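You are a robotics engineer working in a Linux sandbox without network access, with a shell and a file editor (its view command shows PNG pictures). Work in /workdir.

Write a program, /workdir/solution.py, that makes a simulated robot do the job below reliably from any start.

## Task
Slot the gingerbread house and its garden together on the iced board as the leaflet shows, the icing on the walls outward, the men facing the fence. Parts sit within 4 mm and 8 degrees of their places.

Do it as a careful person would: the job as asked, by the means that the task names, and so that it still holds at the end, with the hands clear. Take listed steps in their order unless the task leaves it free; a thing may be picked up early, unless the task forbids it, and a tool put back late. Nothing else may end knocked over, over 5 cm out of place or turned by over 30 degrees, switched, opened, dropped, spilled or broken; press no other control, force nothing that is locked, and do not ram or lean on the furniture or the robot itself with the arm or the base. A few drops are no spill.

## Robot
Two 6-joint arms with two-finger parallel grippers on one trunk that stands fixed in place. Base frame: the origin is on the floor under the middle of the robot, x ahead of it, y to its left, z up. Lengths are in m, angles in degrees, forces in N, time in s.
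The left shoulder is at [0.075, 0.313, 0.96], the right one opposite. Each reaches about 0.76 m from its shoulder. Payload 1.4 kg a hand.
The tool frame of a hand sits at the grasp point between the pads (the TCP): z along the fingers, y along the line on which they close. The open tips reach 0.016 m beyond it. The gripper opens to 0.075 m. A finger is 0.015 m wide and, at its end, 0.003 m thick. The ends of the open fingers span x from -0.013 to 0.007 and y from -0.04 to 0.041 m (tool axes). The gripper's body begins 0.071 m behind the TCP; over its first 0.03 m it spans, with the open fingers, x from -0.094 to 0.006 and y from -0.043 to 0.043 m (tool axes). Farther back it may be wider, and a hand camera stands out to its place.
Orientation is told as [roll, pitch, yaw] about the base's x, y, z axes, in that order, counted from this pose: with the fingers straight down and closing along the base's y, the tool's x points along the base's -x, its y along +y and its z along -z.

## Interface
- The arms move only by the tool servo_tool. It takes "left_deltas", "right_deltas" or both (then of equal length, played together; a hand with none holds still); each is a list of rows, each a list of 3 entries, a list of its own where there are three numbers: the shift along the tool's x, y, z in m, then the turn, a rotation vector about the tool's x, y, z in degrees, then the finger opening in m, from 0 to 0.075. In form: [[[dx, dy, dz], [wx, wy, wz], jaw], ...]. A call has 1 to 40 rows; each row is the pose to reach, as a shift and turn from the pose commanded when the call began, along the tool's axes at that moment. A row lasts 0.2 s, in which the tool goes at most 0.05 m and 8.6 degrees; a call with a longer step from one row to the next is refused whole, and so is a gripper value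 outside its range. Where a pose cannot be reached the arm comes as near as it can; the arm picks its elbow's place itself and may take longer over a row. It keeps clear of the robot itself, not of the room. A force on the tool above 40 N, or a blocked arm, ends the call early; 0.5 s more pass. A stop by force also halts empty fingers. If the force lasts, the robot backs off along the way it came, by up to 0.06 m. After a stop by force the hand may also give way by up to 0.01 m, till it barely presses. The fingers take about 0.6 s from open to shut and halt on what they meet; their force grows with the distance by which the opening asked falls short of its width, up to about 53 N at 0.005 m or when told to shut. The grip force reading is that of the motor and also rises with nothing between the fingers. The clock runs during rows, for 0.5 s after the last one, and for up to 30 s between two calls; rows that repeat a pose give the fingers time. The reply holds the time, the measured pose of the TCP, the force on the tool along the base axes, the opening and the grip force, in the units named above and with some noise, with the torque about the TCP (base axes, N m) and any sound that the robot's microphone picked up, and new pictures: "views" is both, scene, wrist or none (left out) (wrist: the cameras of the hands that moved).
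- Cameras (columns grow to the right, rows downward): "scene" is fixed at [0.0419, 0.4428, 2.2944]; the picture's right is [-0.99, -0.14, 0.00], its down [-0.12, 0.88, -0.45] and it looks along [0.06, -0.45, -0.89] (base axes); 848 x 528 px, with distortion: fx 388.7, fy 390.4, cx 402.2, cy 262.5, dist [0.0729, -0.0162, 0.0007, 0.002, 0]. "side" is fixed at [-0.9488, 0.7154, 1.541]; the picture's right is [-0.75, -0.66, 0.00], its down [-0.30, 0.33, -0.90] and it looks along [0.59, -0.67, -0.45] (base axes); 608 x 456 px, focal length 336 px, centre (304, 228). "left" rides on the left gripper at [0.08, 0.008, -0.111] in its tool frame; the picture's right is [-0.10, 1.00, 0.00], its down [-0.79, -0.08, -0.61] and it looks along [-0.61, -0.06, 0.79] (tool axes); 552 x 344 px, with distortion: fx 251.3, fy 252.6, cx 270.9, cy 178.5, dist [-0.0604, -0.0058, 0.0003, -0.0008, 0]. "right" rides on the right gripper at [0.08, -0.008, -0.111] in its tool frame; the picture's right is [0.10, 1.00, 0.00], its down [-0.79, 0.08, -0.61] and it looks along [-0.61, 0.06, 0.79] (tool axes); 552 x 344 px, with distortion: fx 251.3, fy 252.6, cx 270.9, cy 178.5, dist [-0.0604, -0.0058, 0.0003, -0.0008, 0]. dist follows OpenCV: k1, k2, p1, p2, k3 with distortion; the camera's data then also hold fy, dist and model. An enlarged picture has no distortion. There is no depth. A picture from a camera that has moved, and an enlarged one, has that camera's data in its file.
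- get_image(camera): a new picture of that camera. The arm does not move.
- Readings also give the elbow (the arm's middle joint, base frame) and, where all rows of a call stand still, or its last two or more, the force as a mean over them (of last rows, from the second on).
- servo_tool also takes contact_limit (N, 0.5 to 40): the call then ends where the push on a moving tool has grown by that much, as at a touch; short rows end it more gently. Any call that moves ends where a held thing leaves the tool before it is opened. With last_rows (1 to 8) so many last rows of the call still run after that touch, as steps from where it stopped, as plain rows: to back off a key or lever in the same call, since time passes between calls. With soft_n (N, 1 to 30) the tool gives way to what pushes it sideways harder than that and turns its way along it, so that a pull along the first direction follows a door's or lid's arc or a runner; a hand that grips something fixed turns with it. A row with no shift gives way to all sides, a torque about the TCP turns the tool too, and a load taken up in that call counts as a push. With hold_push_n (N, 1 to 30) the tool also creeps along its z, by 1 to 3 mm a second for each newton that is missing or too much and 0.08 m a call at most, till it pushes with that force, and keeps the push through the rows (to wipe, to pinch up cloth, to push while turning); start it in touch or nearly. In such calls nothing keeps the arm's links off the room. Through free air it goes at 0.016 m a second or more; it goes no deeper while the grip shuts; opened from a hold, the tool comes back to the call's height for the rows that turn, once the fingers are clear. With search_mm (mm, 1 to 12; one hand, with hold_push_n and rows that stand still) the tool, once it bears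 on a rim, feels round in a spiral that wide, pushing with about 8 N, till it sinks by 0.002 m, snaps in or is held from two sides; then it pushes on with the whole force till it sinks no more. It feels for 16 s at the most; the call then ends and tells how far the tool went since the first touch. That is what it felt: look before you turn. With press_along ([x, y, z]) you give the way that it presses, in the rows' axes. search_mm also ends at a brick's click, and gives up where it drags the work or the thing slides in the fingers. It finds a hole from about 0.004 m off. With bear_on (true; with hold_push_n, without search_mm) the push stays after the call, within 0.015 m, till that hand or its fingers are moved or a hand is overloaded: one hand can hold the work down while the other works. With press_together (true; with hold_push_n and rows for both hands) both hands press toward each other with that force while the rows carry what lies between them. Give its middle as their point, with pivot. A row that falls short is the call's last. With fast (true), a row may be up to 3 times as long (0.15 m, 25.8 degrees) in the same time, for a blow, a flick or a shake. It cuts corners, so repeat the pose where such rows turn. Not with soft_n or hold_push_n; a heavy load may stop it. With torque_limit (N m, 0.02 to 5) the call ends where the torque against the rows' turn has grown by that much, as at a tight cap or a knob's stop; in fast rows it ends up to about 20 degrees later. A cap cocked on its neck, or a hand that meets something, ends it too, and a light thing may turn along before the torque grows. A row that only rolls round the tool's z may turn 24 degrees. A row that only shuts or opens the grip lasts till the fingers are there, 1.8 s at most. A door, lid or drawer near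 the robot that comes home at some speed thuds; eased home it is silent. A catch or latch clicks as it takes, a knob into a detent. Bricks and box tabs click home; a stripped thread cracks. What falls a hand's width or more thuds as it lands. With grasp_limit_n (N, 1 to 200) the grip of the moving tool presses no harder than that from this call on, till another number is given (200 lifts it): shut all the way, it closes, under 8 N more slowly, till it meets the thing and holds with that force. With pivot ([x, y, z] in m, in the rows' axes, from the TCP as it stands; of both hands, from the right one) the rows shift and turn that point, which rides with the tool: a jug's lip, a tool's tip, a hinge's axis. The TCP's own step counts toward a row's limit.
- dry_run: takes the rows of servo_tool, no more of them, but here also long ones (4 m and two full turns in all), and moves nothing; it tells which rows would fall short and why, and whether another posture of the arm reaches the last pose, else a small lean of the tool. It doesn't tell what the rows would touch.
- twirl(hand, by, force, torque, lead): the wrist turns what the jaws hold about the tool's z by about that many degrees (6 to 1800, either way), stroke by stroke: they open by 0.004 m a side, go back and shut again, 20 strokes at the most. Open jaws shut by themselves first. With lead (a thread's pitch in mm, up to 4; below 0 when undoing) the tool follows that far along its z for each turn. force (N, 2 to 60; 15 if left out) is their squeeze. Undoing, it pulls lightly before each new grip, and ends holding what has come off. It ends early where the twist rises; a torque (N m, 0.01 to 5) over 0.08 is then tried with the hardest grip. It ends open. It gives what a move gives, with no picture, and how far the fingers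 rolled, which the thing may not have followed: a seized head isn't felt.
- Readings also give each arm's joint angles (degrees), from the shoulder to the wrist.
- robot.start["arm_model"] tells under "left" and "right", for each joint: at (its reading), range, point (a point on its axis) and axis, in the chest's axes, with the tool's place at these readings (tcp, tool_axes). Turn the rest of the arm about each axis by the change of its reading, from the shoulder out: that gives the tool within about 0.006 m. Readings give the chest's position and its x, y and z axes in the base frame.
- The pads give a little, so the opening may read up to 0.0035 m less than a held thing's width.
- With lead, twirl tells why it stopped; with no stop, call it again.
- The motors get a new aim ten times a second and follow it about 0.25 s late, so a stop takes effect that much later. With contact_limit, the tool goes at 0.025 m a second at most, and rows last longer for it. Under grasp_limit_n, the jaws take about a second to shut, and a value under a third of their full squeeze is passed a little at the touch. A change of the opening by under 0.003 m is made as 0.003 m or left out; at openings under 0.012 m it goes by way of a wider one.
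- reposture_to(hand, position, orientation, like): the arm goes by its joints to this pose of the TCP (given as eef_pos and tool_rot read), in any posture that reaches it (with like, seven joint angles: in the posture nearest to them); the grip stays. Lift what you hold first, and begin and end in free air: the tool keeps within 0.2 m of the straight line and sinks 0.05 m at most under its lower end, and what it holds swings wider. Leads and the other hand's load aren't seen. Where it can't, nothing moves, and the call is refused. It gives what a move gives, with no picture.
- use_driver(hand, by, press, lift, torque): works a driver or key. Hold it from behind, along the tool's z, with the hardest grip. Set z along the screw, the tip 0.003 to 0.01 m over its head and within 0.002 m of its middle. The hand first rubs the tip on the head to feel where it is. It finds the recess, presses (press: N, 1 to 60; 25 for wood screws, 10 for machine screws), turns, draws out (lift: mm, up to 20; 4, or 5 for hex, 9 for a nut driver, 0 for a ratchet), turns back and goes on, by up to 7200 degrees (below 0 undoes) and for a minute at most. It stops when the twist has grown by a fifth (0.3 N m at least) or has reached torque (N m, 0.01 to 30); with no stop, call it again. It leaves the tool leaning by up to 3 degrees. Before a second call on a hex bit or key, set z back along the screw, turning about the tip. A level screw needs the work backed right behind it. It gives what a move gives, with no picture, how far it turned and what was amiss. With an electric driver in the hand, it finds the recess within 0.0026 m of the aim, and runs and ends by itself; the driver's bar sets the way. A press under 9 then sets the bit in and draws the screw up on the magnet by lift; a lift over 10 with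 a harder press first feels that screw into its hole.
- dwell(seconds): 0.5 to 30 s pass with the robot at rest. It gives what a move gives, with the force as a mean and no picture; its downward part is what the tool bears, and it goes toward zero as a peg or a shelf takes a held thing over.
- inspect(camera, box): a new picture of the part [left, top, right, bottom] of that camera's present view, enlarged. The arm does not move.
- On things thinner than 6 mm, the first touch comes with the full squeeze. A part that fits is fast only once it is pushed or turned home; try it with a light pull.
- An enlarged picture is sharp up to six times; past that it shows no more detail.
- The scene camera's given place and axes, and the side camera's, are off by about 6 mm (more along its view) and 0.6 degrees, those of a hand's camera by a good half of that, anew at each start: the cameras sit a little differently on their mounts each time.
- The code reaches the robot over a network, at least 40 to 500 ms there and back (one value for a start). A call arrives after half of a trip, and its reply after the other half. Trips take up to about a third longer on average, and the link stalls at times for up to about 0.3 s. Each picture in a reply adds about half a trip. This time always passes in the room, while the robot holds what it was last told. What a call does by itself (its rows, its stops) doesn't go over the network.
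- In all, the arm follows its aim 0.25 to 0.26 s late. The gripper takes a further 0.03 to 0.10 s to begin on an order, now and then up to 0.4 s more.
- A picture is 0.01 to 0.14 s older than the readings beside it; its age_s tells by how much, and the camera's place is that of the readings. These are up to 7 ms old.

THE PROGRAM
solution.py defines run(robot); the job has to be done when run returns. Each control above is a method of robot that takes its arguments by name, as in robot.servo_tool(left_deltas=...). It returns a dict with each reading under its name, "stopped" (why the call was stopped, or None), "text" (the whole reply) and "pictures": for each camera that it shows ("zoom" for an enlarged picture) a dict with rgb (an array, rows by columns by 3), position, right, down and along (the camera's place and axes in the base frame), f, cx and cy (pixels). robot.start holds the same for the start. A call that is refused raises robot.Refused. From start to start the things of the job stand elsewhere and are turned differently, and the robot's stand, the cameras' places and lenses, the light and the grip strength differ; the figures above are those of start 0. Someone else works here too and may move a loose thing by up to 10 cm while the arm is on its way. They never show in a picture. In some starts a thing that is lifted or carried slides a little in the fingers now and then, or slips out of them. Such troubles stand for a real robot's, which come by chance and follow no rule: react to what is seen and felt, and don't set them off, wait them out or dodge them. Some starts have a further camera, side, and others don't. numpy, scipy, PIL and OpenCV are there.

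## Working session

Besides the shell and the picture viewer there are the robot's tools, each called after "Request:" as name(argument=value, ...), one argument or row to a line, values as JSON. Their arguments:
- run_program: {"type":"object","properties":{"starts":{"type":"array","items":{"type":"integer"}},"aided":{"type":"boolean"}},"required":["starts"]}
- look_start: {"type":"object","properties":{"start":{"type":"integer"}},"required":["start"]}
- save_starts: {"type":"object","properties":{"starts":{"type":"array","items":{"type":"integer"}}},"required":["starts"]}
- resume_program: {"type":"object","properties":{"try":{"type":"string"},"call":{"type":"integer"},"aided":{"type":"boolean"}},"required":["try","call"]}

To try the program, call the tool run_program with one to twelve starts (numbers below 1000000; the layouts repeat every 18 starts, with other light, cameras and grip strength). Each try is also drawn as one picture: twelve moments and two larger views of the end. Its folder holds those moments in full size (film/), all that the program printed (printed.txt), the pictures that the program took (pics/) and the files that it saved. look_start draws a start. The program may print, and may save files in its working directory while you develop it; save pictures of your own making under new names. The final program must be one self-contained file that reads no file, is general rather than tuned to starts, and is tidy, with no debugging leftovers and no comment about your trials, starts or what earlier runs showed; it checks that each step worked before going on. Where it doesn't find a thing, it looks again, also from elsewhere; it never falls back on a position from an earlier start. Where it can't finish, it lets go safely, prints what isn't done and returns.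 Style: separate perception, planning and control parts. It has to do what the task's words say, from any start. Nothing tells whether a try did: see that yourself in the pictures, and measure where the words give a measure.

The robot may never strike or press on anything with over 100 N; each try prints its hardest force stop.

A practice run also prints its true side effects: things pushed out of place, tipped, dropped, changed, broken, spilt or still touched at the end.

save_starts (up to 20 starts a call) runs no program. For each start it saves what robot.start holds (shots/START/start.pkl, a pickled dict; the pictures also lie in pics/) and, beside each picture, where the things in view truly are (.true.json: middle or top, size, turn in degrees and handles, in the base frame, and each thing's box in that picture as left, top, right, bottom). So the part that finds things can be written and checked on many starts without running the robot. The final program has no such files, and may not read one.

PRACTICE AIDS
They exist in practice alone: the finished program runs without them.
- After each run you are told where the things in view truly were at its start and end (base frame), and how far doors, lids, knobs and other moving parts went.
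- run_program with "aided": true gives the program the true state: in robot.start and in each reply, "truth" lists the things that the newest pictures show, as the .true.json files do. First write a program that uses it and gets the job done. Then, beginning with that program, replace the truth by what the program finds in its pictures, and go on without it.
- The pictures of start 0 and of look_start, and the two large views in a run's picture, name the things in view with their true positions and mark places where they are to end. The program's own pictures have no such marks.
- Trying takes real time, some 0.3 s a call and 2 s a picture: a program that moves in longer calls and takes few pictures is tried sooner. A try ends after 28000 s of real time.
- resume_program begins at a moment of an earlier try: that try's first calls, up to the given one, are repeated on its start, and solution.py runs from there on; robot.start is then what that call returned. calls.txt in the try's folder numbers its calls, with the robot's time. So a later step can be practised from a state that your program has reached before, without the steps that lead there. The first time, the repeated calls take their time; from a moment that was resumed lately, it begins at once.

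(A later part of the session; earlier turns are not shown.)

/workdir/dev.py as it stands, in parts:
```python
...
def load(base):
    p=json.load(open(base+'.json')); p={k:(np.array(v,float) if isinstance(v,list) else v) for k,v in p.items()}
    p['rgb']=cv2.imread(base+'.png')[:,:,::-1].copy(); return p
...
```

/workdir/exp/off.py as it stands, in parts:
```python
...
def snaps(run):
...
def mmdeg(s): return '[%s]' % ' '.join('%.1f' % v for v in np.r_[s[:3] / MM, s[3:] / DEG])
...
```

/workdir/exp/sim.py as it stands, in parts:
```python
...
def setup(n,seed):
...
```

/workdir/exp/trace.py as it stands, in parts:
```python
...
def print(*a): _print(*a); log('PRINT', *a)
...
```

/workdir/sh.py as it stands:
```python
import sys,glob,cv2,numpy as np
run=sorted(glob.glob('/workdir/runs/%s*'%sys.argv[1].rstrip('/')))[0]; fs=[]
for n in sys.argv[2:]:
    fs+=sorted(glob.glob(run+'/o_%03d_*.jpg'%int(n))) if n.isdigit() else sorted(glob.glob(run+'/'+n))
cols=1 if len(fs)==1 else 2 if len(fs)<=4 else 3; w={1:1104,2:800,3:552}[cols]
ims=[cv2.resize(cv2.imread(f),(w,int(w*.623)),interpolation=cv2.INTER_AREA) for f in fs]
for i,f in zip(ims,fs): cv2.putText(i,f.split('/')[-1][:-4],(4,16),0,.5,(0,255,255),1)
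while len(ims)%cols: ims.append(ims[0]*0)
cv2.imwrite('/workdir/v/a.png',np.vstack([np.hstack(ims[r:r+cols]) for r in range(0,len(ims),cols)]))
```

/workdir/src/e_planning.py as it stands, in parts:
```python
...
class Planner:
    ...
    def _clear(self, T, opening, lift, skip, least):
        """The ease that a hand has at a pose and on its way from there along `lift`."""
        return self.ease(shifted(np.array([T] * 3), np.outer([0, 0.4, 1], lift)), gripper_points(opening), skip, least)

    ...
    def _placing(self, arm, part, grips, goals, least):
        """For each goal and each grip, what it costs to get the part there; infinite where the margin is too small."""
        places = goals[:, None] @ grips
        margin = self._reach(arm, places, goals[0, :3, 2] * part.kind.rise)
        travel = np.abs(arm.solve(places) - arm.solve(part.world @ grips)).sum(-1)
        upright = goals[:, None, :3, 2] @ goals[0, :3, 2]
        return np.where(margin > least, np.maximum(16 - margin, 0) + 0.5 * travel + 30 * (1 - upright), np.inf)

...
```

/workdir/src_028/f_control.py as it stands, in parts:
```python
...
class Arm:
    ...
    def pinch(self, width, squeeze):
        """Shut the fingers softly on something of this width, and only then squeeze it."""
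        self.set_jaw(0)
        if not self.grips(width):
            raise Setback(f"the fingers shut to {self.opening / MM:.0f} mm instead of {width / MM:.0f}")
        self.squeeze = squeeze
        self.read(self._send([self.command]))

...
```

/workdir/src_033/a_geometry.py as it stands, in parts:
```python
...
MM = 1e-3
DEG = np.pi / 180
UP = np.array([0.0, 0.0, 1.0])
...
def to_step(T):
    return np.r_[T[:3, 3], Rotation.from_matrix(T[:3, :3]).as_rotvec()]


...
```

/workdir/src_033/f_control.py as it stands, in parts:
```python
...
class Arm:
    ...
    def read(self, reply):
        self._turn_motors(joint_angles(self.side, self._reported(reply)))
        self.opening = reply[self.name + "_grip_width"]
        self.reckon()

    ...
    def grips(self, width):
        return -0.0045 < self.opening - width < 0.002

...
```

```bash
cd /workdir; cat exp/off.py exp/snap.py lib.py exp.sh; cat exp/simdrop.py
```

```text
"offline perception harness: replays stored pictures with the world state at that moment"
import sys,os,time; sys.path.insert(0,'/workdir')
exec(open('/workdir/lib.py').read()); exec(open('/workdir/exp/snap.py').read())
class Fake:
    Refused=Exception
    def __init__(s,run): s.run=run; s.start=pickle.load(open('/workdir/shots/0/start.pkl','rb')); s.next={}
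    def get_image(s,camera): return dict(pictures={camera:loadpic(s.next[camera])})
    def inspect(s,camera,box):
        d=loadpic(s.next[camera]); l,t,r,b=box; k=552/(r-l); f=d['f']*k; cx=(d['cx']-l)*k; cy=(d['cy']-t)*k
        K=np.array([[d['f'],0,d['cx']-.5],[0,d.get('fy',d['f']),d['cy']-.5],[0,0,1]]); K2=np.array([[f,0,cx-.5],[0,f,cy-.5],[0,0,1]])
        m=cv2.initUndistortRectifyMap(K,np.array(d['dist']),None,K2,(552,int((b-t)*k)),cv2.CV_32FC1)
        return dict(pictures=dict(zoom=dict(rgb=cv2.remap(d['rgb'],*m,cv2.INTER_CUBIC),f=f,cx=cx,cy=cy)))
def snaps(run):
    out=[]
    with open(run+'/snaps.pkl','rb') as f:
        while True:
            try: out.append(pickle.load(f))
            except EOFError: break
    files=sorted((f[:-4] for f in glob.glob(run+'/pics/*.png') if '/000_' not in f),key=lambda f:int(os.path.basename(f).split('_')[0]))
    for s,f in zip([s for s in out if s['tag']=='pic'],files): s['file']=f
    return out
def mmdeg(s): return '[%s]' % ' '.join('%.1f' % v for v in np.r_[s[:3] / MM, s[3:] / DEG])
def setup(run,sn):
    R=Fake(run); B=Builder(R); snap_put(B,sn['s']); R.next[sn.get('cam')]=sn.get('file')
    return B,B.arms.get(sn.get('cam'))
def main_slab(B,arm):
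    pic=B.eyes.latest[arm]; c=arm.camera.world; p=c[:3,3]+c[:3,2]*(B.world.table-c[2,3])/min(c[2,2],-.3)
    if arm.load is None: return min(B.world.slabs,key=lambda s:np.linalg.norm(apply(s.world,s.shape.box.mean(0))-(p+arm.tool.world[:3,3])/2))
    return min(B.world.slabs,key=lambda s:np.linalg.norm(apply(s.world,s.shape.box.mean(0))-arm.tool.world[:3,3]))
def view(B,arm,k=2,pic=None,bodies=None):
    pic=pic or B.eyes.latest[arm]; sc=B.world.scene(); cs=[Contour(pic,b,sc) for b in bodies or sc]
    for c in cs: c.match(3)
    return draw(pic,cs,k)
def crop(im,pic,pts,k=2,size=(400,400),pad=15):
    px=pic.project(pts); c=(px.min(0)+px.max(0))/2*k; r=(np.ptp(px,axis=0).max()/2+pad)*k
    return cv2.resize(cv2.getRectSubPix(np.ascontiguousarray(im),(int(2*r),int(2*r)),(float(c[0]),float(c[1]))),size,interpolation=cv2.INTER_CUBIC)
# ---------- development snapshots ----------
def snap_objects(B):
    W = B.world; A = list(B.arms.values())
    return [W, W.estimator, *W.slabs, *W.parts, *A, *(x for a in A for x in (a.tool, a.camera, a.hold))]
SNAP_KEYS = 'front back unseen state covariance local parent found checked lost_at seat lay_at offsets residual play lag motors command jaw squeeze load way_out opening hand'.split()
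def snap_take(B):
    O = snap_objects(B); ids = {id(o): i for i, o in enumerate(O)}
    enc = lambda v: ('ref', ids[id(v)]) if id(v) in ids else ('arr', v.tolist()) if isinstance(v, np.ndarray) else ('val', v if v is None or isinstance(v, (str, bool)) else float(v))
    return dict(o=[{k: enc(v) for k, v in vars(o).items() if k in SNAP_KEYS} for o in O], bal=[b.tolist() for b in B.eyes.balance.values()])
def snap_put(B, s):
    O = snap_objects(B)
    for o, d in zip(O, s['o']):
        for k, (t, v) in d.items(): k == 'fitted' or setattr(o, k, O[v] if t == 'ref' else np.array(v) if t == 'arr' else v)
    for a, b in zip(B.arms.values(), s['bal']): B.eyes.balance[a] = np.array(b)
import glob,json,pickle
for _f in sorted(glob.glob('/workdir/src/[a-y]_*.py')): exec(compile(open(_f).read(),_f,'exec'))
np.set_printoptions(precision=4,suppress=True,linewidth=170)
def loadpic(base):
    p=json.load(open(base+'.json')); p['rgb']=cv2.imread(base+'.png')[:,:,::-1].copy(); return p
def mk(base):
    d=loadpic(base); return Picture(d,Body('cam',None,Picture.reported_pose(d)))
def draw(pic,contours,k=2):
    im=cv2.resize(np.clip(pic.rgb,0,255).astype('u1'),None,fx=k,fy=k,interpolation=cv2.INTER_CUBIC)
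    im[cv2.resize(pic.blocked,None,fx=k,fy=k,interpolation=0)>0,2]=110
    for c in contours:
        if c.picture is not pic or not len(c.points): continue
        for p,m,s,cr in zip(c.pixels(),c.misfit(),c.strength,c.crease):
            col=((0,200,255) if cr else (0,255,0)) if s>0.1 and abs(m)<1.2 else (255,0,255)
            cv2.circle(im,(int((p[0]*k-.5)*16),int((p[1]*k-.5)*16)),16,col,-1,cv2.LINE_AA,4)
    return im
def wr(n,im): cv2.imwrite(n,np.ascontiguousarray(im[:,:,::-1]))
def sheet(ims,cols,size=(552,344),name='/workdir/v/a.png'):
    ims=[cv2.resize(i,size,interpolation=cv2.INTER_AREA) for i in ims]
    while len(ims)%cols: ims.append(ims[0]*0)
    wr(name,np.vstack([np.hstack(ims[r:r+cols]) for r in range(0,len(ims),cols)]))
def edge_table(contours,prism,cap=None):
    "mean outward offset (mm) of found edges per polygon side"
    acc={}
    for c in contours:
        if not len(c.points): continue
        L=c.points@prism.axes.T; m=c.misfit(); T=c.body.world
        for i,(p,l) in enumerate(zip(c.points,L)):
            if c.strength[i]<0.3 or c.crease[i] or min(abs(l[2]-prism.low),abs(l[2]-prism.high))>1e-6: continue
            rel=l[:2]-prism.starts; sh=np.clip((rel*prism.sides).sum(1)/(prism.sides**2).sum(1),0,1); d=np.linalg.norm(rel-sh[:,None]*prism.sides,axis=1); j=d.argmin()
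            if d[j]>1e-5: continue
            n=np.r_[unit(prism.sides[j])[::-1]*[1,-1],0]@prism.axes
            a=c.picture.project(apply(T,np.array([p,p+n*1e-3]))); g=(a[1]-a[0])@c.normals[i]
            if abs(g)>0.6: acc.setdefault(j,[]).append(m[i]/g)
    return {j:(np.median(v),len(v)) for j,v in sorted(acc.items())}
def show_edges(contours,prism,minlen=3):
    for j,(m,n) in edge_table(contours,prism).items():
        if np.linalg.norm(prism.sides[j])*1e3>minlen: print('  (%.1f,%.1f)-(%.1f,%.1f) %+.2f n%d'%(*prism.starts[j]*1e3,*(prism.starts[j]+prism.sides[j])*1e3,m,n),end=';')
    print()
class Rig:
    "offline stand-in for an arm: frames for a saved picture"
    def __init__(s,h,d,w=0.075,mount=None,err=None):
        s.reading=Body('r',None,Picture.reported_pose(d)@inverse(CAMERA_MOUNTS[h])); s.hand=Body('h',None,err,s.reading)
        s.camera=Body('c',None,CAMERA_MOUNTS[h].copy() if mount is None else mount,s.hand)
        s.fingers=[Body('f',FINGERS[k],pose(y=k*w/2),s.hand) for k in(-1,1)]; s.w=w
        s.pic=Picture(d,s.camera)
    def calib(s):
        s.pic.blocked[:]=0
        sp={s.camera:spread(np.array([2.2,2.2,5]),0.2)}; exp={s.camera:s.camera.local}
        s.pic.block(s.hand,None)
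        Search(s.pic,s.hand,s.fingers,s.fingers).refine(sp,[3*MM,1.5*MM])
        f=Fit([s.pic],s.fingers,sp,s.fingers,(5,3,2,2),exp); s.pic.block(s.hand,s.w); return f
def scatter(x,y,c,xr,yr,title='',w=260,h=200):
    im=np.full((h,w,3),255,'u1'); P=lambda a,b:(int((np.clip(a,*xr)-xr[0])/(xr[1]-xr[0])*(w-6)+3),int(h-3-(np.clip(b,*yr)-yr[0])/(yr[1]-yr[0])*(h-6)))
    for g in np.arange(-5,5,.5): cv2.line(im,P(g,yr[0]),P(g,yr[1]),(0,0,0) if g==0 else (220,220,220)); cv2.line(im,P(xr[0],g),P(xr[1],g),(0,0,0) if g==0 else (220,220,220))
    for a,b,k in zip(x,y,c): cv2.circle(im,P(a,b),3,(int(127+127*k),40,int(127-127*k)),-1)
    cv2.putText(im,title,(4,12),0,.4,(0,0,0)); return im
#!/bin/bash
# usage: exp.sh [file.py]  -> solution.py = src/[a-y] + tracing + file (may redefine main(B))
cat src/[a-y]_*.py exp/snap.py exp/trace.py $1 > solution.py
import sys; ARGS=sys.argv[1:]; __name__='x'
exec(open('/workdir/exp/sim.py').read())
for n in map(int,ARGS[0].split(',')):
    B=setup(n,int(ARGS[1])); B.survey(); W=B.world; rnd=np.random.default_rng(n+int(ARGS[1])*50); print('layout',n)
    with __import__('contextlib').redirect_stdout(None):
        for slab in W.slabs[::-1]: B.persist('x',lambda:B.arrange(slab),1)
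    for p in W.parts:
        if not p.lies:
            for t in range(300):
                c=apply(W.racks[p.hand].world@p.home,np.zeros(3))+rnd.uniform(-.07,.07,3)*(1+t/100)
                T=pose(*c[:2],W.floor(c),rnd.uniform(0,7))@p.kind.resting[1+rnd.integers(2)]; pts=apply(T,p.shape.sparse)
                if len({W.floor(q) for q in pts[::5]})==1 and min(o.shape.distance(apply(inverse(o.world),pts)).min() for o in W.others(p))>.003: break
            p.parent,p.local,p.seat=None,T,None; p.hang_on(W.support(c))
            print('%4.0f %4.0f'%tuple(c[:2]*1e3),end='')
            V=1; S['tries']=3; B.persist(p.name,lambda:B.advance(p),1)
        else: p.parent,p.local,p.seat=W.board,p.goal,p.goal
```

```bash
cd /workdir
cat > /tmp/t1.py <<'E'
exec(open('/workdir/exp/off.py').read())
run='/workdir/runs/033_start14'; S=snaps(run)
sn=[s for s in S if s['t']<866][-1]; print(sn['t'],sn['tag'])
B,_=setup(run,sn); W=B.world; P=B.planner; part=W.parts[2]
for a in B.arms.values():
    a.pinch=part.kind.pinch
    print(a.name,a.load and a.load.name,mmdeg(to_step(a.residual)),a.offsets/DEG)
    goals=W.goals(part); grips=part.kind.pinch.grips
    c=P._placing(a,part,grips,goals,2).min(0); print((c<np.inf).sum())
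    for k in np.argsort(c)[:5]:
        if c[k]<np.inf:
            T=goals[0]@grips[k]; print(c[k],[P._clear(T,o,UP*.094,[part],.001)/MM for o in (part.kind.pinch.openings[-1],)])
for p in W.parts[:4]: print(p.name,p.found,p.parent.name,p.middle/MM)
E
OMP_NUM_THREADS=1 timeout 200 python /tmp/t1.py; cat exp/sim.py
```

```text
864.5 pic
left left wall [-2.2 0.5 0.1 0.3 -0.4 0.3] [-3.0561  0.745   0.7102  2.827  -2.214   5.747 ]
38
1.6646705396464911 [np.float64(-4.122711583837365)]
1.6875961983766783 [np.float64(-1.3051954946885176)]
1.7103785977436785 [np.float64(-1.630824105424485)]
1.7583402174488327 [np.float64(-0.8994650478201192)]
1.7632517708363218 [np.float64(-3.6697883531219238)]
right None [0.5 1.9 0.0 -0.1 -0.5 0.2] [ 1.7093 -0.14    0.5908 -3.0753  1.9558  1.1539]
29
1.8563374426836305 [np.float64(-3.1088160897750408)]
1.8616662811258045 [np.float64(-0.03276027019199499)]
1.933469110515034 [np.float64(-1.525746361554743)]
2.0053767361553905 [np.float64(-0.8188494517747137)]
2.0055239373339337 [np.float64(-3.2634055310678596)]
door gable True board [377.7974 -15.1687 812.4045]
window gable True board [446.2934   2.7214 813.1571]
left wall True hold [301.4907 418.9598 927.3814]
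right wall True right rack [ 413.9651 -358.6024  779.6571]
"offline planning harness: perfect perception, exact motion"
import sys,os; sys.path.insert(0,'/workdir'); os.chdir('/workdir')
from lib import *
import time
np.set_printoptions(precision=1,suppress=True,linewidth=200)
def layout(n):
    T={}
    for f in glob.glob(f'shots/{n}/pics/*.true.json'):
        d=json.load(open(f)); d=d if isinstance(d,list) else d.get('things',d)
        for t in d: T[(t['name'],tuple(t['centre']))]=t
    return lambda nm:[t for (k,_),t in sorted(T.items(),key=lambda kv:-kv[0][1][1]) if k==nm]
V=int(os.environ.get('V',0)); S={}
def note(k,v,f=min): S['cur'][k]=f(S['cur'].get(k,v),v)
def follow(self,path,free=False):
    P=S['B'].planner; pts=P.hand_points(self); T=tool_pose(self.side,np.array(path))
    skip=[self.tool,self.load]+([] if S['travel'] else S['B'].world.slabs+[p for p in S['B'].world.parts if p is S.get('part') or self.load is not None])
    r=P.room(apply(T,pts),skip).min()*1e3
    if S['travel']: note('room',r)
    note('marg',joint_margin(np.array(path)-self.offsets).min()); S['rows']+=len(path)+3
    self.motors=path[-1]-self.offsets; self.opening=self.jaw if self.jaw else self.opening; self.reckon(); return np.zeros(6)
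Arm.follow=follow
def set_jaw(self,o,s=0): self.jaw=min(o,WIDE_OPEN); self.opening=self.jaw
Arm.set_jaw=set_jaw
def shut(self,w,s=0): self.jaw=0; self.opening=w
Arm.shut=shut
_line=Arm.line
def line(self,*g,**k):
    r=_line(self,*g,**k); note('miss',np.linalg.norm(gap(g[-1],self.tool.world)[:3])*1e3,max); return r
Arm.line=line
def work_home(self): self.arm.line(self.tool(0)); return True
Seating.work_home=work_home
_move=Builder.move
def move(self,arm,j):
    arm.back_out(); S['travel']=True
    try: _move(self,arm,j)
    finally: S['travel']=False
Builder.move=move
for nm in('locate','align','track','refit_held','confirm'): setattr(Eyes,nm,lambda *a,**k:True)
Eyes.picture=lambda s,arm:s.latest[arm]
Arm.rest=Eyes.examine=Eyes.refit_seated=Eyes.refit_loose=lambda *a,**k:True
_g=Builder.grasp
def grasp(self,part,r,*a):
    S['part']=part
    if r:
        k=part.kind; c=S['cur']; c['score']=r.score; c['lean']=np.arccos(min(1,-r.pose[:3,2]@r.pinch.way))/DEG; c['open']=r.opening/MM
        if r.arm.name!=part.hand or r.pinch is not k.pinch: c.setdefault('h',[]).append(r.arm.name[0]+':'+pname(k,r.pinch))
    return _g(self,part,r,*a)
Builder.grasp=grasp
def pname(k,p): return 'std' if p is k.pinch else ('edge%d' if p.dip else 'face%d')%k.pinches.index(p)
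_cm=Planner.choose_meeting
def cm(self,g,goals):
    t0=time.process_time(); T,r=_cm(self,g,goals); t=r.arm
    S['cur'].setdefault('h',[]).append('>%s:%s m%.0f/%.0f e%.0f %.0fs'%(t.name[0],pname(g.load.kind,r.pinch),g.margin(g.solve(T@inverse(g.held))),t.margin(t.solve(T@r.pose)),1e3*self._between_hands(inverse(g.held),g.pinch,r.pose,r.pinch),time.process_time()-t0)); return T,r
Planner.choose_meeting=cm
_wd=Planner.widest
_lg=Builder.let_go
def lg(self,st):
    _lg(self,st); S['cur']['rel']=st.arm.jaw/MM
Builder.let_go=lg
_ch=Planner.choose_handle
def ch(self,slab,st):
    r=_ch(self,slab,st); S['cur'].setdefault('h',[]).append('%s(%.0f,%.0f)t%.0f %d/%d'%(r[1].name[0],*r[2][:2,3]*1e3,np.arcsin(r[2][2,0])/DEG,r[5],len(st))); return r
Planner.choose_handle=ch
_cs=Planner.choose_slant
def cs(self,st,att):
    r=_cs(self,st,att); S['cur']['slants']=len({id(_cs(self,st,k)) for k in range(8)}); T=st.slanted(r,st.part.kind.entry)
    S['cur']['smarg']=st.arm.margin(st.arm.solve(T)); S['cur']['sroom']=self.room(apply(T,self.hand_points(st.arm)),[st.part,st.slab,*self.hands,*st.part.rests_on]).min()*1e3; return r
Planner.choose_slant=cs
_w=Builder.watch
def watch(self,arm,later):
    w=_w(self,arm,later); part=arm.load
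    if w is None: S['cur']['NOWATCH']=1; return w
    eye=w.camera.world[:3,3]; pts=apply(part.world,part.shape.sparse); lens=self.eyes.latest[w]
    S['cur']['face']=abs(unit(pts.mean(0)-eye)@arm.tool.world[:3,1])*100
    sc=[b for b in self.world.scene() if b is not part and b is not w.tool]
    S['cur']['vis']=(lens.shows(lens.project(pts))&~hidden(eye,pts,sc)).mean()*100
    return w
Builder.watch=watch
_rt=Planner.route
def rt(self,arm,goal):
    try: return _rt(self,arm,goal)
    except Setback:
        import traceback; print('ROUTE',arm.name,arm.joints/DEG,goal/DEG,[f.name for f in traceback.extract_stack()[-6:-2]]); raise
Planner.route=rt
def sfind(self,part):
    if part.local is not None and getattr(part,'laid',0):
        c=part.middle; part.parent=None; part.local=pose(*c[:2],self.world.floor(c),1.)@part.kind.resting[min(1,len(part.kind.resting)-1)]; part.hang_on(self.world.support(c)); part.laid=0
    part.found=True
Builder.find=sfind
_pd=Builder.put_down
def pd(self,arm):
    p=arm.load; _pd(self,arm); p.laid=1; S['cur'].setdefault('h',[]).append('PUT %s %s'%(p.name,p.middle[:2]/MM))
Builder.put_down=pd
_p=Builder.persist
def persist(self,what,step,tries):
    old=S['cur']; S['cur']=c={}; t=time.process_time(); r=_p(self,what,step,S.get('tries',1)); S['cur']=old
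    bad=not r or c.get('room',9)<3 or c.get('marg',9)<2.9 or c.get('miss',0)>2 or 'NOWATCH' in c or c.get('vis',99)<40 or c.get('score',9)<3 or c.get('smarg',9)<3 or c.get('sroom',9)<1
    if c and(V or bad or 'h' in c): print('  %-13s'%what,'' if r else 'FAILED',' '.join('%s %s'%(k,v if k=='h' else '%.0f'%v) for k,v in c.items()),'%.0fs'%(time.process_time()-t))
    if not r:
        for p in self.world.parts:
            if p.name==what: p.parent,p.local,p.seat=self.world.board,p.goal,p.goal; p.found=p.checked=True; [setattr(a,'load',None) for a in self.arms.values()]
    return True
Builder.persist=persist
STICKS={2:(.213,-.066,50),3:(.27,-.05,100),5:(.28,-.05,80),7:(.29,-.05,120),8:(.37,0,90),16:(.28,.05,70),17:(.34,-.05,100)}
def setup(n,seed):
    class R: start=pickle.load(open(f'shots/{n}/start.pkl','rb'))
    B=S['B']=Builder(R()); W=B.world; g=layout(n); rnd=np.random.default_rng(seed*100+n); S.update(cur={},travel=False,rows=0)
    def survey():
        for arm in B.arms.values():
            arm.offsets=rnd.normal(0,2.5*DEG,6)*(seed>0); arm.reckon(); p=B.eyes.latest[arm]=Picture(R.start['pictures'][arm.name],arm.camera); p.block(arm.tool,0.075)
        for slab,nm in zip(W.slabs,('iced cake board','door gable','window gable')):
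            t=g(nm)[0]; slab.local=pose(*t['centre'][:2],W.table+slab.height,t['yaw']*DEG)
            for b in W.group(slab): b.found=True
        for p,t in zip(W.parts[5:7],g('gingerbread roof')):
            p.local=pose(*t['centre'][:2],t['centre'][2]-.0115,t['yaw']*DEG,t['tilt']*DEG); p.found=True; p.hang_on(W.support(p.world[:3,3]))
        p=W.parts[7]; p.found=True
        if n in STICKS: p.local=pose(*STICKS[n][:2],W.table+.006,STICKS[n][2]*DEG)
        else: p.parent=W.racks['right']; p.local=placed(-111.5,-179,8,126) if n==13 else p.home if n not in(4,6,12) else placed(-60,-87,6,10)
        W.note_extent()
    B.survey=survey; B.first_look=lambda:None; return B
if __name__=='__main__':
    seed=int(sys.argv[2]) if len(sys.argv)>2 else 0
    for n in (range(18) if sys.argv[1]=='all' else map(int,sys.argv[1].split(','))):
        print('layout',n,flush=True); B=setup(n,seed); B.build(); B.tidy_up()
```

```bash
cd /workdir; cat runs/033_start2/printed.txt | cut -c1-120 | uniq -c | head -30; grep -n -E '> advance (left roof|ridge)' runs/033_start2/log.txt | head -8; T=$(grep -m1 '> advance left roof' runs/033_start2/log.txt | awk '{print $1}'); awk -v T=$T '$1>=T' runs/033_start2/log.txt | grep -v -E '^ *[0-9]+ +(choose_view|track|set_jaw|> grasp|carry) ' | cut -c1-175 | head -60
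```

```text
      1 ridge stick: it is not where it was
      1 ridge stick: the left arm stopped (it fell short)
      2 ridge stick: there is no place to take a new grip on it
      1 right wall: it does not go in
      1 left roof: it is not in its place
     11 left roof: it is nowhere to be seen
      1 undone ['left roof', 'right roof', 'ridge stick', 'short tree', 'tall tree', 'left man', 'right man', 'left fence', 'rig
      1 t 4055 calls 594 real 6047 cpu 2359 fitted: 1111100000000000
441:  878  > advance left roof
572: 1106  > advance left roof
640: 1385  > advance left roof
693: 1628  > advance left roof
749: 1875  > advance left roof
814: 2120  > advance left roof
870: 2354  > advance left roof
924: 2619  > advance left roof
  878   examine right door 0.78 [0.4 0.3 0.6 -0.6 0.5 -1.0] sits #65 
  878  advance door checked (7.0s)
  878  > advance left roof
  878   > carry left roof board
  878       grip left std score 14.4 lean 0 open 44 ()
  893      refit_loose left left roof True 0.98 mid [257.2 435.7 770.5] yaw 102 up [  0.1  -0.  100. ] #66 
  906      shut  19.2 
  918     align left right left roof board True 0.74 hold [1.4 0.8 5.4 0.6 4.5 0.7] [-0.3 0.0 0.1 0.1 0.0 -0.1] [-0.1 0.2 0.3 -0.3 -0.1 1.0] #67 #68 (0.7s)
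  928     align left left roof board True 0.58 hold [1.4 1.0 5.5 0.4 4.6 0.5] [-0.3 0.0 0.1 0.1 0.0 -0.1] [-0.1 0.2 0.3 -0.3 -0.1 1.0] #69  
  928    > work_home 
  930     line  [1.8 0.5 22.3 -0.0 -0.4 0.1] 
  931     push  [2.5 1.0 17.9 0.2 -0.5 0.3] 
  932     line  [2.8 1.7 13.8 0.3 -0.4 0.4] 
  934     line  [1.9 1.0 14.0 0.2 -0.3 0.3] 
  935     push  [1.6 1.4 9.8 0.1 -0.6 0.3] 
  936     push  [1.1 0.1 6.0 -0.1 -0.3 0.4] 
  938     push  [0.6 0.0 4.6 0.0 -0.1 0.5] 
  939     push  [0.8 -0.2 3.1 -0.2 -0.1 0.2] 
  939     > sweep 
  940      line  [2.8 1.2 15.5 0.1 -0.7 0.3] 
  942      line  [1.3 6.6 15.9 -0.0 -0.3 0.3] 
  943      push  [-0.1 3.9 12.3 -0.0 -0.1 0.3] 
  945      push  [-0.6 2.2 10.0 -0.4 0.1 -0.1] 
  946      push  [-1.3 3.1 8.0 -0.5 0.0 -0.2] 
  947      push  [-0.7 3.2 6.6 -0.5 0.1 -0.2] 
  949      push  [0.7 -4.4 4.9 -1.3 -0.1 -0.2] 
  951      push  [-0.5 -6.9 3.4 -1.2 -0.1 -0.3] 
  953      push  [0.2 -8.5 2.7 -0.5 0.1 -0.5] 
  955      line  [1.0 -1.2 3.3 -0.3 0.0 -0.0] 
  956      push  [-0.3 -3.8 1.2 -0.9 0.5 -0.3] 
  956     sweep  [-0.3 -3.8  1.2] 
  956    work_home  True 
  958      line  [-0.5 -3.1 2.3 -0.6 0.3 -0.0] 
  959      line  [-0.8 -1.5 2.0 -0.4 0.2 -0.1] 
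  960      line  [-0.8 -1.5 2.0 -0.4 0.2 -0.1] 
  960     set_straight  [-0.4 -2.2 -0.0 0.5 -0.0 0.1] 
  967    find left board False 0.71,0.71,0.71,0.68,0.18,0.20,0.64,0.68,0.27 0.364 0.006 -73.4 [-1.2  0.5 -0.2  1.8  0.5  0.8] #70 (1.3s)
  967   examine left left roof 0.27 [0.0 0.0 0.0 0.0 0.0 0.0] sits #71 
  974    find left board False 0.70,0.70,0.70,0.67,0.70,0.20,0.13,0.15,0.45 0.364 0.006 -73.5 [-1.2  0.5 -0.3  1.8  0.4  0.8] #72 (1.4s)
  974   examine left left roof 0.21 [0.0 0.0 0.0 0.0 0.0 0.0] sits #73 
  980    find left board False 0.78,0.78,0.80,0.79,0.14,0.12,0.20,0.79,0.29 0.364 0.006 -73.4 [-1.2  0.5 -0.2  1.8  0.4  0.8] #74 (1.3s)
  980   examine left left roof 0.17 [0.0 0.0 0.0 0.0 0.0 0.0] sits #75 
  980  PRINT left roof: it is not in its place
  980  > advance door gable
  987   examine left door gable 0.59 [-0.0 3.6 0.2 -2.7 0.2 0.8] OFF #76 
  990   examine left door gable 0.81 [-0.5 2.8 0.6 -2.0 0.1 -0.2] OFF #77 
  990   > straighten door gable
  990       grip left std score 15.3 lean 5 open 31 (False,)
  995       find left board False 0.71,0.71,0.71,0.57,0.19,0.12,0.11,0.50,0.53 0.364 0.006 -73.5 [-1.2  0.5 -0.3  1.9  0.4  0.8] #78 (1.4s)
  995      refit_seated left door gable True 0.48 [-0.5 0.6 0.6 -1.8 0.1 -0.4]  
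 1010      line  [-0.9 0.5 0.9 0.0 0.2 0.2] 
 1011      line  [-0.2 0.9 0.8 0.2 -0.1 0.2] 
 1012      line  [-1.2 0.1 1.0 -0.1 0.2 0.2] 
 1012     set_straight  [0.8 1.4 -0.1 0.1 0.2 -0.2] 
 1017   straighten door gable done (2.0s)
 1017  advance door gable open (3.8s)
 1017  > advance door gable
 1020   examine left door gable 0.56 [-0.0 3.4 0.1 -2.7 -0.1 0.5] OFF #79 
 1024   examine left door gable 0.78 [-0.7 2.6 0.1 -1.0 -0.1 0.5] sits #80 
 1024  advance door gable checked (2.0s)
```

```bash
cd /workdir; python sh.py 033_start2 67 68 69 'o_071_exam.jpg' 'o_073_exam.jpg'
```

```text
(no output)
```

View /workdir/v/a.png

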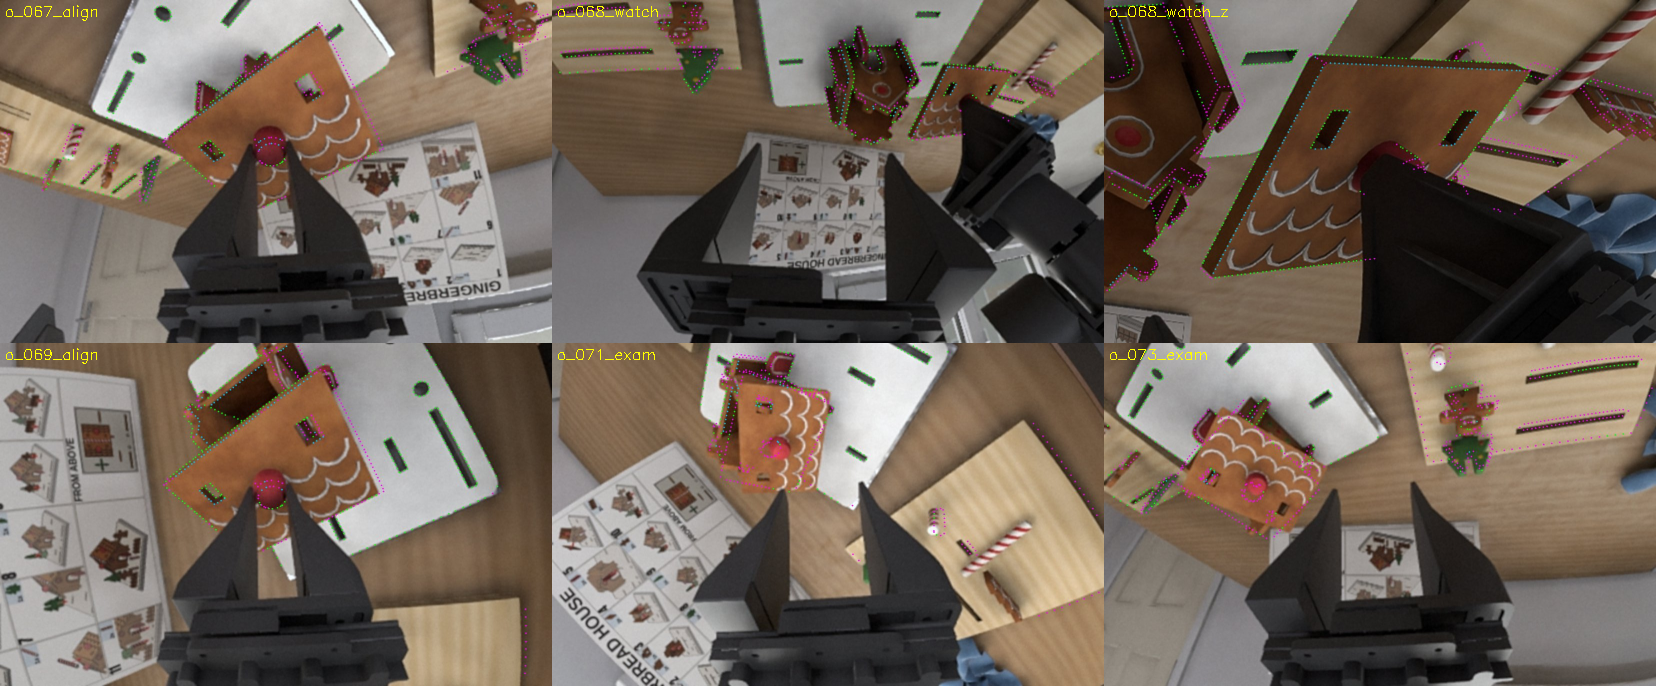

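```bash
cd /workdir; F='^ *[0-9]+ +(choose_view|track|set_jaw|> grasp|carry|push|line) '; T=$(grep -m1 '> advance short tree' runs/033_start117/log.txt | awk '{print $1}'); awk -v T=$T '$1>=T' runs/033_start117/log.txt | grep -v -E "$F" | cut -c1-150 | head -34; echo; T=$(grep -m1 'no grip reaches' runs/033_start121/log.txt | awk '{print $1}'); awk -v T=$T '$1>=T-45 && $1<=T+40' runs/033_start121/log.txt | grep -v -E "$F" | cut -c1-150 | head -40
```

```text
  640   examine right right roof 0.93 [0.4 -0.7 0.6 -0.1 -0.2 0.4] sits #55 
  640  advance right roof checked (0.8s)
  640  > advance short tree
  640   > carry short tree board
  640       grip left std score 10.8 lean 30 open 31 ()
  650      refit_seated left short tree True 0.78 [-0.0 -0.1 -0.0 -0.1 -0.0 -0.0]  
  662      shut  5.6 
  674     align left right short tree board True 0.59 hold [-0.1 0.7 0.9 -0.3 0.1 0.2]  #56 #57 
  684     align left short tree board True 0.46 hold [-0.1 0.6 0.9 -0.2 0.1 0.1]  #58  
  684    > work_home 
  691     enter  True corner [-0.6 -1.3  5.3] aim [0. 0.] 
  692    work_home  True 
  692     set_straight  [-0.3 0.1 0.2 0.1 -0.1 -0.0] 
  694     set_straight  [-0.8 0.6 0.5 0.0 -0.1 -0.1] 
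  703   examine left short tree 0.82 [-0.1 0.8 0.1 -1.2 0.2 -1.3] sits #59 
  703  advance short tree checked (4.5s)
  703  > advance tall tree
  703   > carry tall tree board
  703       grip right std score 7.7 lean 25 open 31 ()
  712      refit_seated right tall tree True 0.75 [-0.1 -0.1 -0.1 0.2 -0.7 -0.2]  
  724      shut  5.3 
  737       find right board False 0.64,0.68,0.69,0.70,0.35,0.18,0.17,0.19,0.18 0.368 -0.017 -69.6 [ 1.8  0.1 -0.2 -1.4 -0.6 -1.5] #60 (1.6s)
  737     align right left tall tree board True 0.68 hold [-0.5 0.3 0.7 -0.6 0.6 -0.7] [-0.3 0.1 0.1 -1.2 0.2 -1.3] #61 #62 (3.0s)
  737    > work_home 
  754    work_home  True 
  758     set_straight  [-1.7 1.8 0.8 -0.2 -0.1 0.1] 
  762     set_straight  [-0.6 0.3 0.3 0.0 0.0 0.0] 
  766   examine left short tree 0.81 [0.3 2.7 0.1 -5.7 0.2 -0.3] OFF #63 
  766   examine left tall tree 0.61 [2.0 0.2 1.3 -0.7 1.0 0.7] sits #64 
  774   examine right tall tree 0.49 [1.2 -0.1 -1.1 0.7 0.1 0.5] sits #65 
  778   examine right tall tree 0.55 [2.2 -0.3 0.0 1.2 0.7 1.0] sits #66 
  786   examine right tall tree 0.70 [2.2 -0.0 -0.4 -0.3 0.9 -0.2] sits #67 
  786  advance tall tree checked (8.8s)
  786  > advance short tree

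 1533    find left board False 0.77,0.77,0.79,0.80,0.19,0.21,0.14,0.18,0.50 0.370 -0.102 -70.2 [ 1.1  0.6 -0.5 -4.3 -1.5  1. ] #111 (2.0s)
 1533   examine left door 0.71 [-0.2 -0.4 -0.3 0.5 -0.0 0.1] sits #112 
 1533   examine left left roof 0.84 [1.7 -1.4 0.2 0.3 0.3 -0.4] sits #113 
 1533   examine left right roof 0.69 [0.3 -0.7 -0.6 0.4 -0.0 -0.2] sits #114 
 1533   examine left ridge stick 0.87 [-0.9 0.9 0.5 -0.0 0.2 -0.5] sits #115 
 1533   examine left short tree 0.65 [-0.0 0.0 -0.2 1.2 -0.4 -0.6] sits #116 
 1533   examine left tall tree 0.63 [1.0 0.4 0.8 -0.7 0.6 -0.8] sits #117 
 1533   examine left left man 0.50 [-0.4 0.3 0.0 -0.1 -0.4 -0.1] sits #118 
 1533   examine left right man 0.43 [-0.6 -0.3 -0.7 0.2 -0.5 -0.5] sits #119 
 1533   examine left left fence 0.75 [-1.0 0.8 -0.0 -0.8 -0.7 0.4] sits #120 
 1533   examine left right fence 0.78 [-0.9 0.8 -1.1 -0.8 -0.6 -0.2] sits #121 
 1533   examine left left post 0.62 [0.0 -1.0 11.9 0.8 0.2 -0.0] OFF #122 
 1533   examine left right post 0.64 [-0.2 -0.2 -0.0 -0.1 -0.0 0.0] sits #123 
 1554   examine right door 0.54 [0.8 -0.3 5.6 0.4 0.7 -0.0] OFF #124 
 1554   examine right right roof 0.77 [0.5 -0.0 0.6 0.3 -0.2 -0.1] sits #125 
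 1554   examine right short tree 0.72 [0.2 0.2 -0.7 -0.4 -0.3 -0.1] sits #126 
 1554   examine right tall tree 0.72 [1.6 0.4 1.2 0.4 0.7 1.2] sits #127 
 1554   examine right left man 0.64 [-0.2 0.7 0.9 0.0 -0.1 0.2] sits #128 
 1554   examine right right man 0.65 [-0.1 0.1 0.6 0.4 -0.0 0.4] sits #129 
 1554   examine right left post 0.86 [-0.4 0.3 0.0 -0.4 -0.1 0.0] sits #130 
 1554   examine right right post 0.86 [-0.0 0.8 5.8 -0.7 0.4 -0.0] OFF #131 
 1554  review  ['door', 'short tree', 'tall tree', 'left man', 'right man', 'right post'] (10.6s)
 1554  > advance door
 1568   examine left door 0.76 [-0.9 3.3 -1.2 -10.2 -1.3 -0.3] OFF #132 
 1573   examine left door 0.51 [0.1 0.3 0.7 0.2 -0.3 0.2] sits #133 
 1573   > straighten door
 1573       grip None (False,)
 1573  PRINT door: no grip reaches it
 1573  > advance door
 1578   examine left door 0.79 [-0.8 1.7 -1.8 -5.2 -0.9 0.3] OFF #134 
 1583   examine left door 0.65 [-0.4 0.3 0.5 -0.4 -0.4 -0.1] sits #135 
 1583   > straighten door
 1583       grip None (False,)
 1583  PRINT door: no grip reaches it
 1583  > advance door
 1590   examine left door 0.90 [-0.8 1.4 -0.5 -2.3 -0.4 0.6] sits #136 
 1590  advance door checked (1.1s)
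 1590  > advance short tree
 1595   examine left short tree 0.82 [-0.4 1.8 -0.3 -1.2 -0.1 -0.2] sits #137 
 1595  advance short tree checked (1.0s)
```

```bash
cd /workdir; for s in 108 109 114 116 117 118 120 121 123 4 14 2; do echo "== $s: $(cat runs/033_start$s/printed.txt | grep -v -E '^(undone|t )' | cut -c1-60 | uniq -c | tr -s ' ' | tr '\n' ';')"; done; for s in 108 109 114 116 117 118 120 121 123 4 14 2; do grep -B7 'board: the fingers have met' runs/033_start$s/log.txt | grep -E 'choose_handle|track' | cut -c1-140 | sed "s/^/$s/"; done
```

```text
== 108:  1 board: the fingers have met something; 1 door gable: it does not go all the way in; 1 left wall: it does not go in; 1 left fence: it does not go all the way in; 1 right fence: it does not go all the way in;
== 109: 
== 114:  1 door gable: it does not go all the way in; 1 window gable: it does not go all the way in; 1 short tree: it does not go all the way in; 1 right man: the fingers have met something;
== 116:  1 board: the fingers have met something;
== 117:  14 short tree: no grip reaches it;
== 118: 
== 120:  1 board: the fingers have met something; 1 door gable: it does not go all the way in;
== 121:  1 door gable: it does not go all the way in; 1 left wall: it does not go in; 2 door: no grip reaches it; 1 left rack: the fingers have met something; 1 left rack: the fingers shut to 0 mm instead of 7;
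== 123:  3 door gable: it does not go all the way in;
== 4:  1 door gable: the left arm stopped (stopped in row 8 (left han; 2 window gable: it does not go all the way in; 1 right roof: it does not go in; 1 tall tree: it does not go in; 1 right fence: it is not in its place; 1 right fence: it does not go all the way in;
== 14:  1 board: the fingers have met something; 1 door gable: the left arm stopped (stopped in row 7 (left han; 1 left wall: it does not go in; 1 left wall: it does not go all the way in; 1 door gable: the fingers have met something; 10 left wall: no hand reaches its place;
== 2:  1 ridge stick: it is not where it was; 1 ridge stick: the left arm stopped (it fell short); 2 ridge stick: there is no place to take a new grip on it; 1 right wall: it does not go in; 1 left roof: it is not in its place; 11 left roof: it is nowhere to be seen;
108  197   track left left rack True 0.45,0.90 0.507 0.409 -85.1 res [-0.0 -0.1 1.1 -0.1 -0.1 0.0] 
108  197   choose_handle board left [-40.   40.    7.7] lean -7 n 9 
108  202   track left board True 0.98 0.445 0.062 -83.2 res [-0.1 -0.0 -0.5 0.2 0.3 0.1] 
116  224   choose_handle board left [-70.  -67.5   7. ] lean 0 n 15 
116  232   track left board True 0.97 0.542 0.043 -86.1 res [1.0 0.2 0.6 -0.2 0.2 0.1] 
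120  106   track right right rack True 0.91 0.423 -0.406 -105.7 res [0.0 0.9 0.3 -0.5 -0.2 0.0] 
120  106   choose_handle board right [ 0. 40.  7.] lean 0 n 18 
120  111   track right board True 0.98 0.324 -0.025 179.9 res [0.5 0.3 -0.2 0.3 -0.0 -0.1] 
14   63   track right right rack True 0.92 0.476 -0.351 -87.4 res [-0.7 -0.5 -0.5 -0.3 -0.4 0.2] 
14   63   choose_handle board right [40. 40.  7.] lean 0 n 3 
14   70   track right board True 0.98 0.376 -0.008 -79.4 res [0.6 0.9 1.2 -0.2 0.5 -0.0] 
```

```bash
cd /workdir; F='^ *[0-9]+ +(choose_view|set_jaw|> grasp|push) '; T=$(grep -m1 'not where it was' runs/033_start2/log.txt | awk '{print $1}'); awk -v T=$T '$1>=T-60 && $1<=T+260' runs/033_start2/log.txt | grep -v -E "$F" | cut -c1-190 | head -75
```

```text
  100   track right right rack True 0.94 0.450 -0.305 -78.1 res [-1.0 -0.8 0.5 -0.4 -0.2 0.1] 
  100    refit_loose right ridge stick False 0.07,0.07,0.07,0.07,0.07,0.07,0.07,0.07,0.07,0.07 mid [0. 0. 0.] yaw 0 up [  0.   0. 100.] #11 
  100   find_loose right ridge stick False  0.000 0.000 0.0 z0.000 #12 (3.5s)
  108   track right right rack True 0.92 0.448 -0.305 -78.3 res [1.0 -0.9 0.2 0.1 0.2 0.1] 
  108    refit_loose right ridge stick True 0.72,0.78,0.60,0.69,0.23,0.69,0.66,0.66,0.47,0.42,0.86,0.83,0.85 mid [210.2 -65.5 750.8] yaw -129 up [  0.  -0. 100.] #13 
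  108   find_loose right ridge stick True  0.210 -0.065 -128.7 z0.751 #14 (4.0s)
  118   track right board True 0.98 0.401 0.048 -83.6 res [0.7 -0.2 0.4 -0.1 -0.1 -0.1] 
  118   refit_loose right ridge stick True 0.85 mid [212.3 -62.6 751. ] yaw -129 up [ -0.   0. 100.] #15 
  118  find ridge stick done (9.6s)
  118  > slide right rack
  118    from 0.448 -0.305 -78.2 to [ 447.7 -330. ]
  118   choose_handle right rack right [  -5. -115.   24.] lean 0 n 3 
  123   track right right rack True 0.87 0.448 -0.306 -78.3 res [0.9 -0.8 -0.8 -0.1 0.0 -0.3] 
  137   shut  4.3 
  147   track right right rack True 0.59,0.86 0.448 -0.324 -78.7 res [-0.2 -0.1 -1.1 -0.2 0.3 -0.0] 
  147  slide right rack 0.448 -0.324 -78.7 (0.7s)
  147  > slide board
  147    from 0.401 0.047 -83.7 to [368.    9.9]
  147   > carry ridge stick right rack
  147       grip right std score -0.2 lean 15 open 36 ()
  156      track right board True 0.95 0.401 0.047 -83.7 res [-0.2 0.2 -0.7 0.1 0.1 0.2] 
  156      refit_loose right ridge stick False 0.07 mid [212.3 -62.6 751. ] yaw -129 up [ -0.   0. 100.] #16 
  156   PRINT ridge stick: it is not where it was
  156   > carry ridge stick right rack
  156    > find ridge stick
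  161     track right board True 0.89 0.401 0.047 -83.8 res [-0.4 0.0 0.3 0.3 0.2 0.1] 
  161      refit_loose right ridge stick True 0.88,0.74,0.76,0.63,0.10,0.69,0.76,0.68 mid [187.9  25.9 749.1] yaw 69 up [  0.  -0. 100.] #17 
  161     find_loose right ridge stick True  0.188 0.026 68.7 z0.749 #18 (2.4s)
  169     track right board True 0.98 0.401 0.047 -83.8 res [-0.4 -0.3 0.2 0.3 0.5 -0.1] 
  169     refit_loose right ridge stick True 0.84 mid [187.3  27.6 749.7] yaw 68 up [  0.  -0. 100.] #19 
  169    find ridge stick done (3.7s)
  169       grip left std score -4.4 lean 35 open 21 ()
  174      TEXT ["left hand out of reach, approached as far as the arm can: row 17 (row 17: the arm would meet the robot's body; short by 0.016 m and 4.0 degrees)"]
  179   PRINT ridge stick: the left arm stopped (it fell short)
  179   > carry ridge stick right rack
  179       grip left std score -4.4 lean 35 open 21 ()
  181      track left board True 0.97 0.402 0.045 -84.0 res [-1.1 0.3 0.1 0.4 -0.4 -0.0] 
  181      refit_loose left ridge stick True 0.89 mid [188.1  25.  748.9] yaw 68 up [  0.  -0. 100.] #20 
  196      shut  11.3 
  196   PRINT ridge stick: there is no place to take a new grip on it
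  210   > carry ridge stick right rack
  210   PRINT ridge stick: there is no place to take a new grip on it
  233   choose_handle board left [-40.  40.   7.] lean 0 n 7 
  238   track left board True 0.98 0.403 0.044 -84.2 res [0.8 0.5 0.5 -0.1 0.7 0.0] 
  250   shut  64.0 
  266   track left board True 0.98 0.365 0.005 -73.5 res [-0.2 -0.0 1.0 -0.2 0.8 0.0] 
  266  slide board 0.365 0.005 -73.5 (27.3s)
  266  > advance door gable
  266   > carry door gable board
  266       grip left std score 14.5 lean 0 open 31 ()
  270      track left left rack True 0.95 0.456 0.385 -89.0 res [0.7 -0.9 -0.1 -0.1 0.3 0.1] 
  270      refit_seated left door gable True 0.85 [0.0 0.1 -0.0 0.1 0.0 0.0]  
  284      shut  5.4 
  295      track right board True 0.98 0.365 0.005 -73.5 res [0.1 0.1 -0.3 0.2 0.4 0.1] 
  295      track left board True 0.94 0.366 0.006 -73.6 res [0.9 -1.8 1.1 -0.0 0.1 0.0] 
  295     align left right door gable board True 0.78 hold [-0.0 0.3 1.7 -0.4 0.2 -0.1]  #21 #22 
  304      track left board True 0.97 0.366 0.005 -73.7 res [0.2 -0.2 1.7 -0.2 0.4 0.1] 
  304     align left door gable board True 0.81 hold [-0.1 0.3 1.7 0.5 0.2 0.1]  #23  
  304    > work_home 
  305     line  [-0.4 3.4 17.8 7.7 0.0 0.0] 
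  309     enter  True corner [-0.3 -3.9  3.2] aim [0. 0.] 
  311    work_home  True 
  312      line  [0.0 -1.1 -1.5 -0.1 0.0 -0.1] 
  312     set_straight  [-0.1 -1.2 -0.0 0.1 0.0 0.1] 
  314     set_straight  [-0.3 -1.1 -0.0 0.1 -0.0 0.1] 
  319   carry door gable board done (1.1s)
  323   track left board True 0.95 0.366 0.006 -73.6 res [-1.2 0.7 0.5 0.2 0.5 0.1] 
  323   examine left door gable 0.81 [-0.1 -0.3 0.4 -0.2 -0.3 0.2] sits #24 
  323  advance door gable checked (2.0s)
  323  > advance window gable
  323   > carry window gable board
  323       grip right std score 10.0 lean 25 open 31 ()
  334      track right right rack True 0.90 0.447 -0.326 -79.3 res [0.7 0.4 -0.1 -0.1 0.4 -0.1] 
  334      refit_seated right window gable True 0.86 [-0.1 0.1 0.0 -0.1 -0.0 0.1]  
  347      shut  5.4 
```

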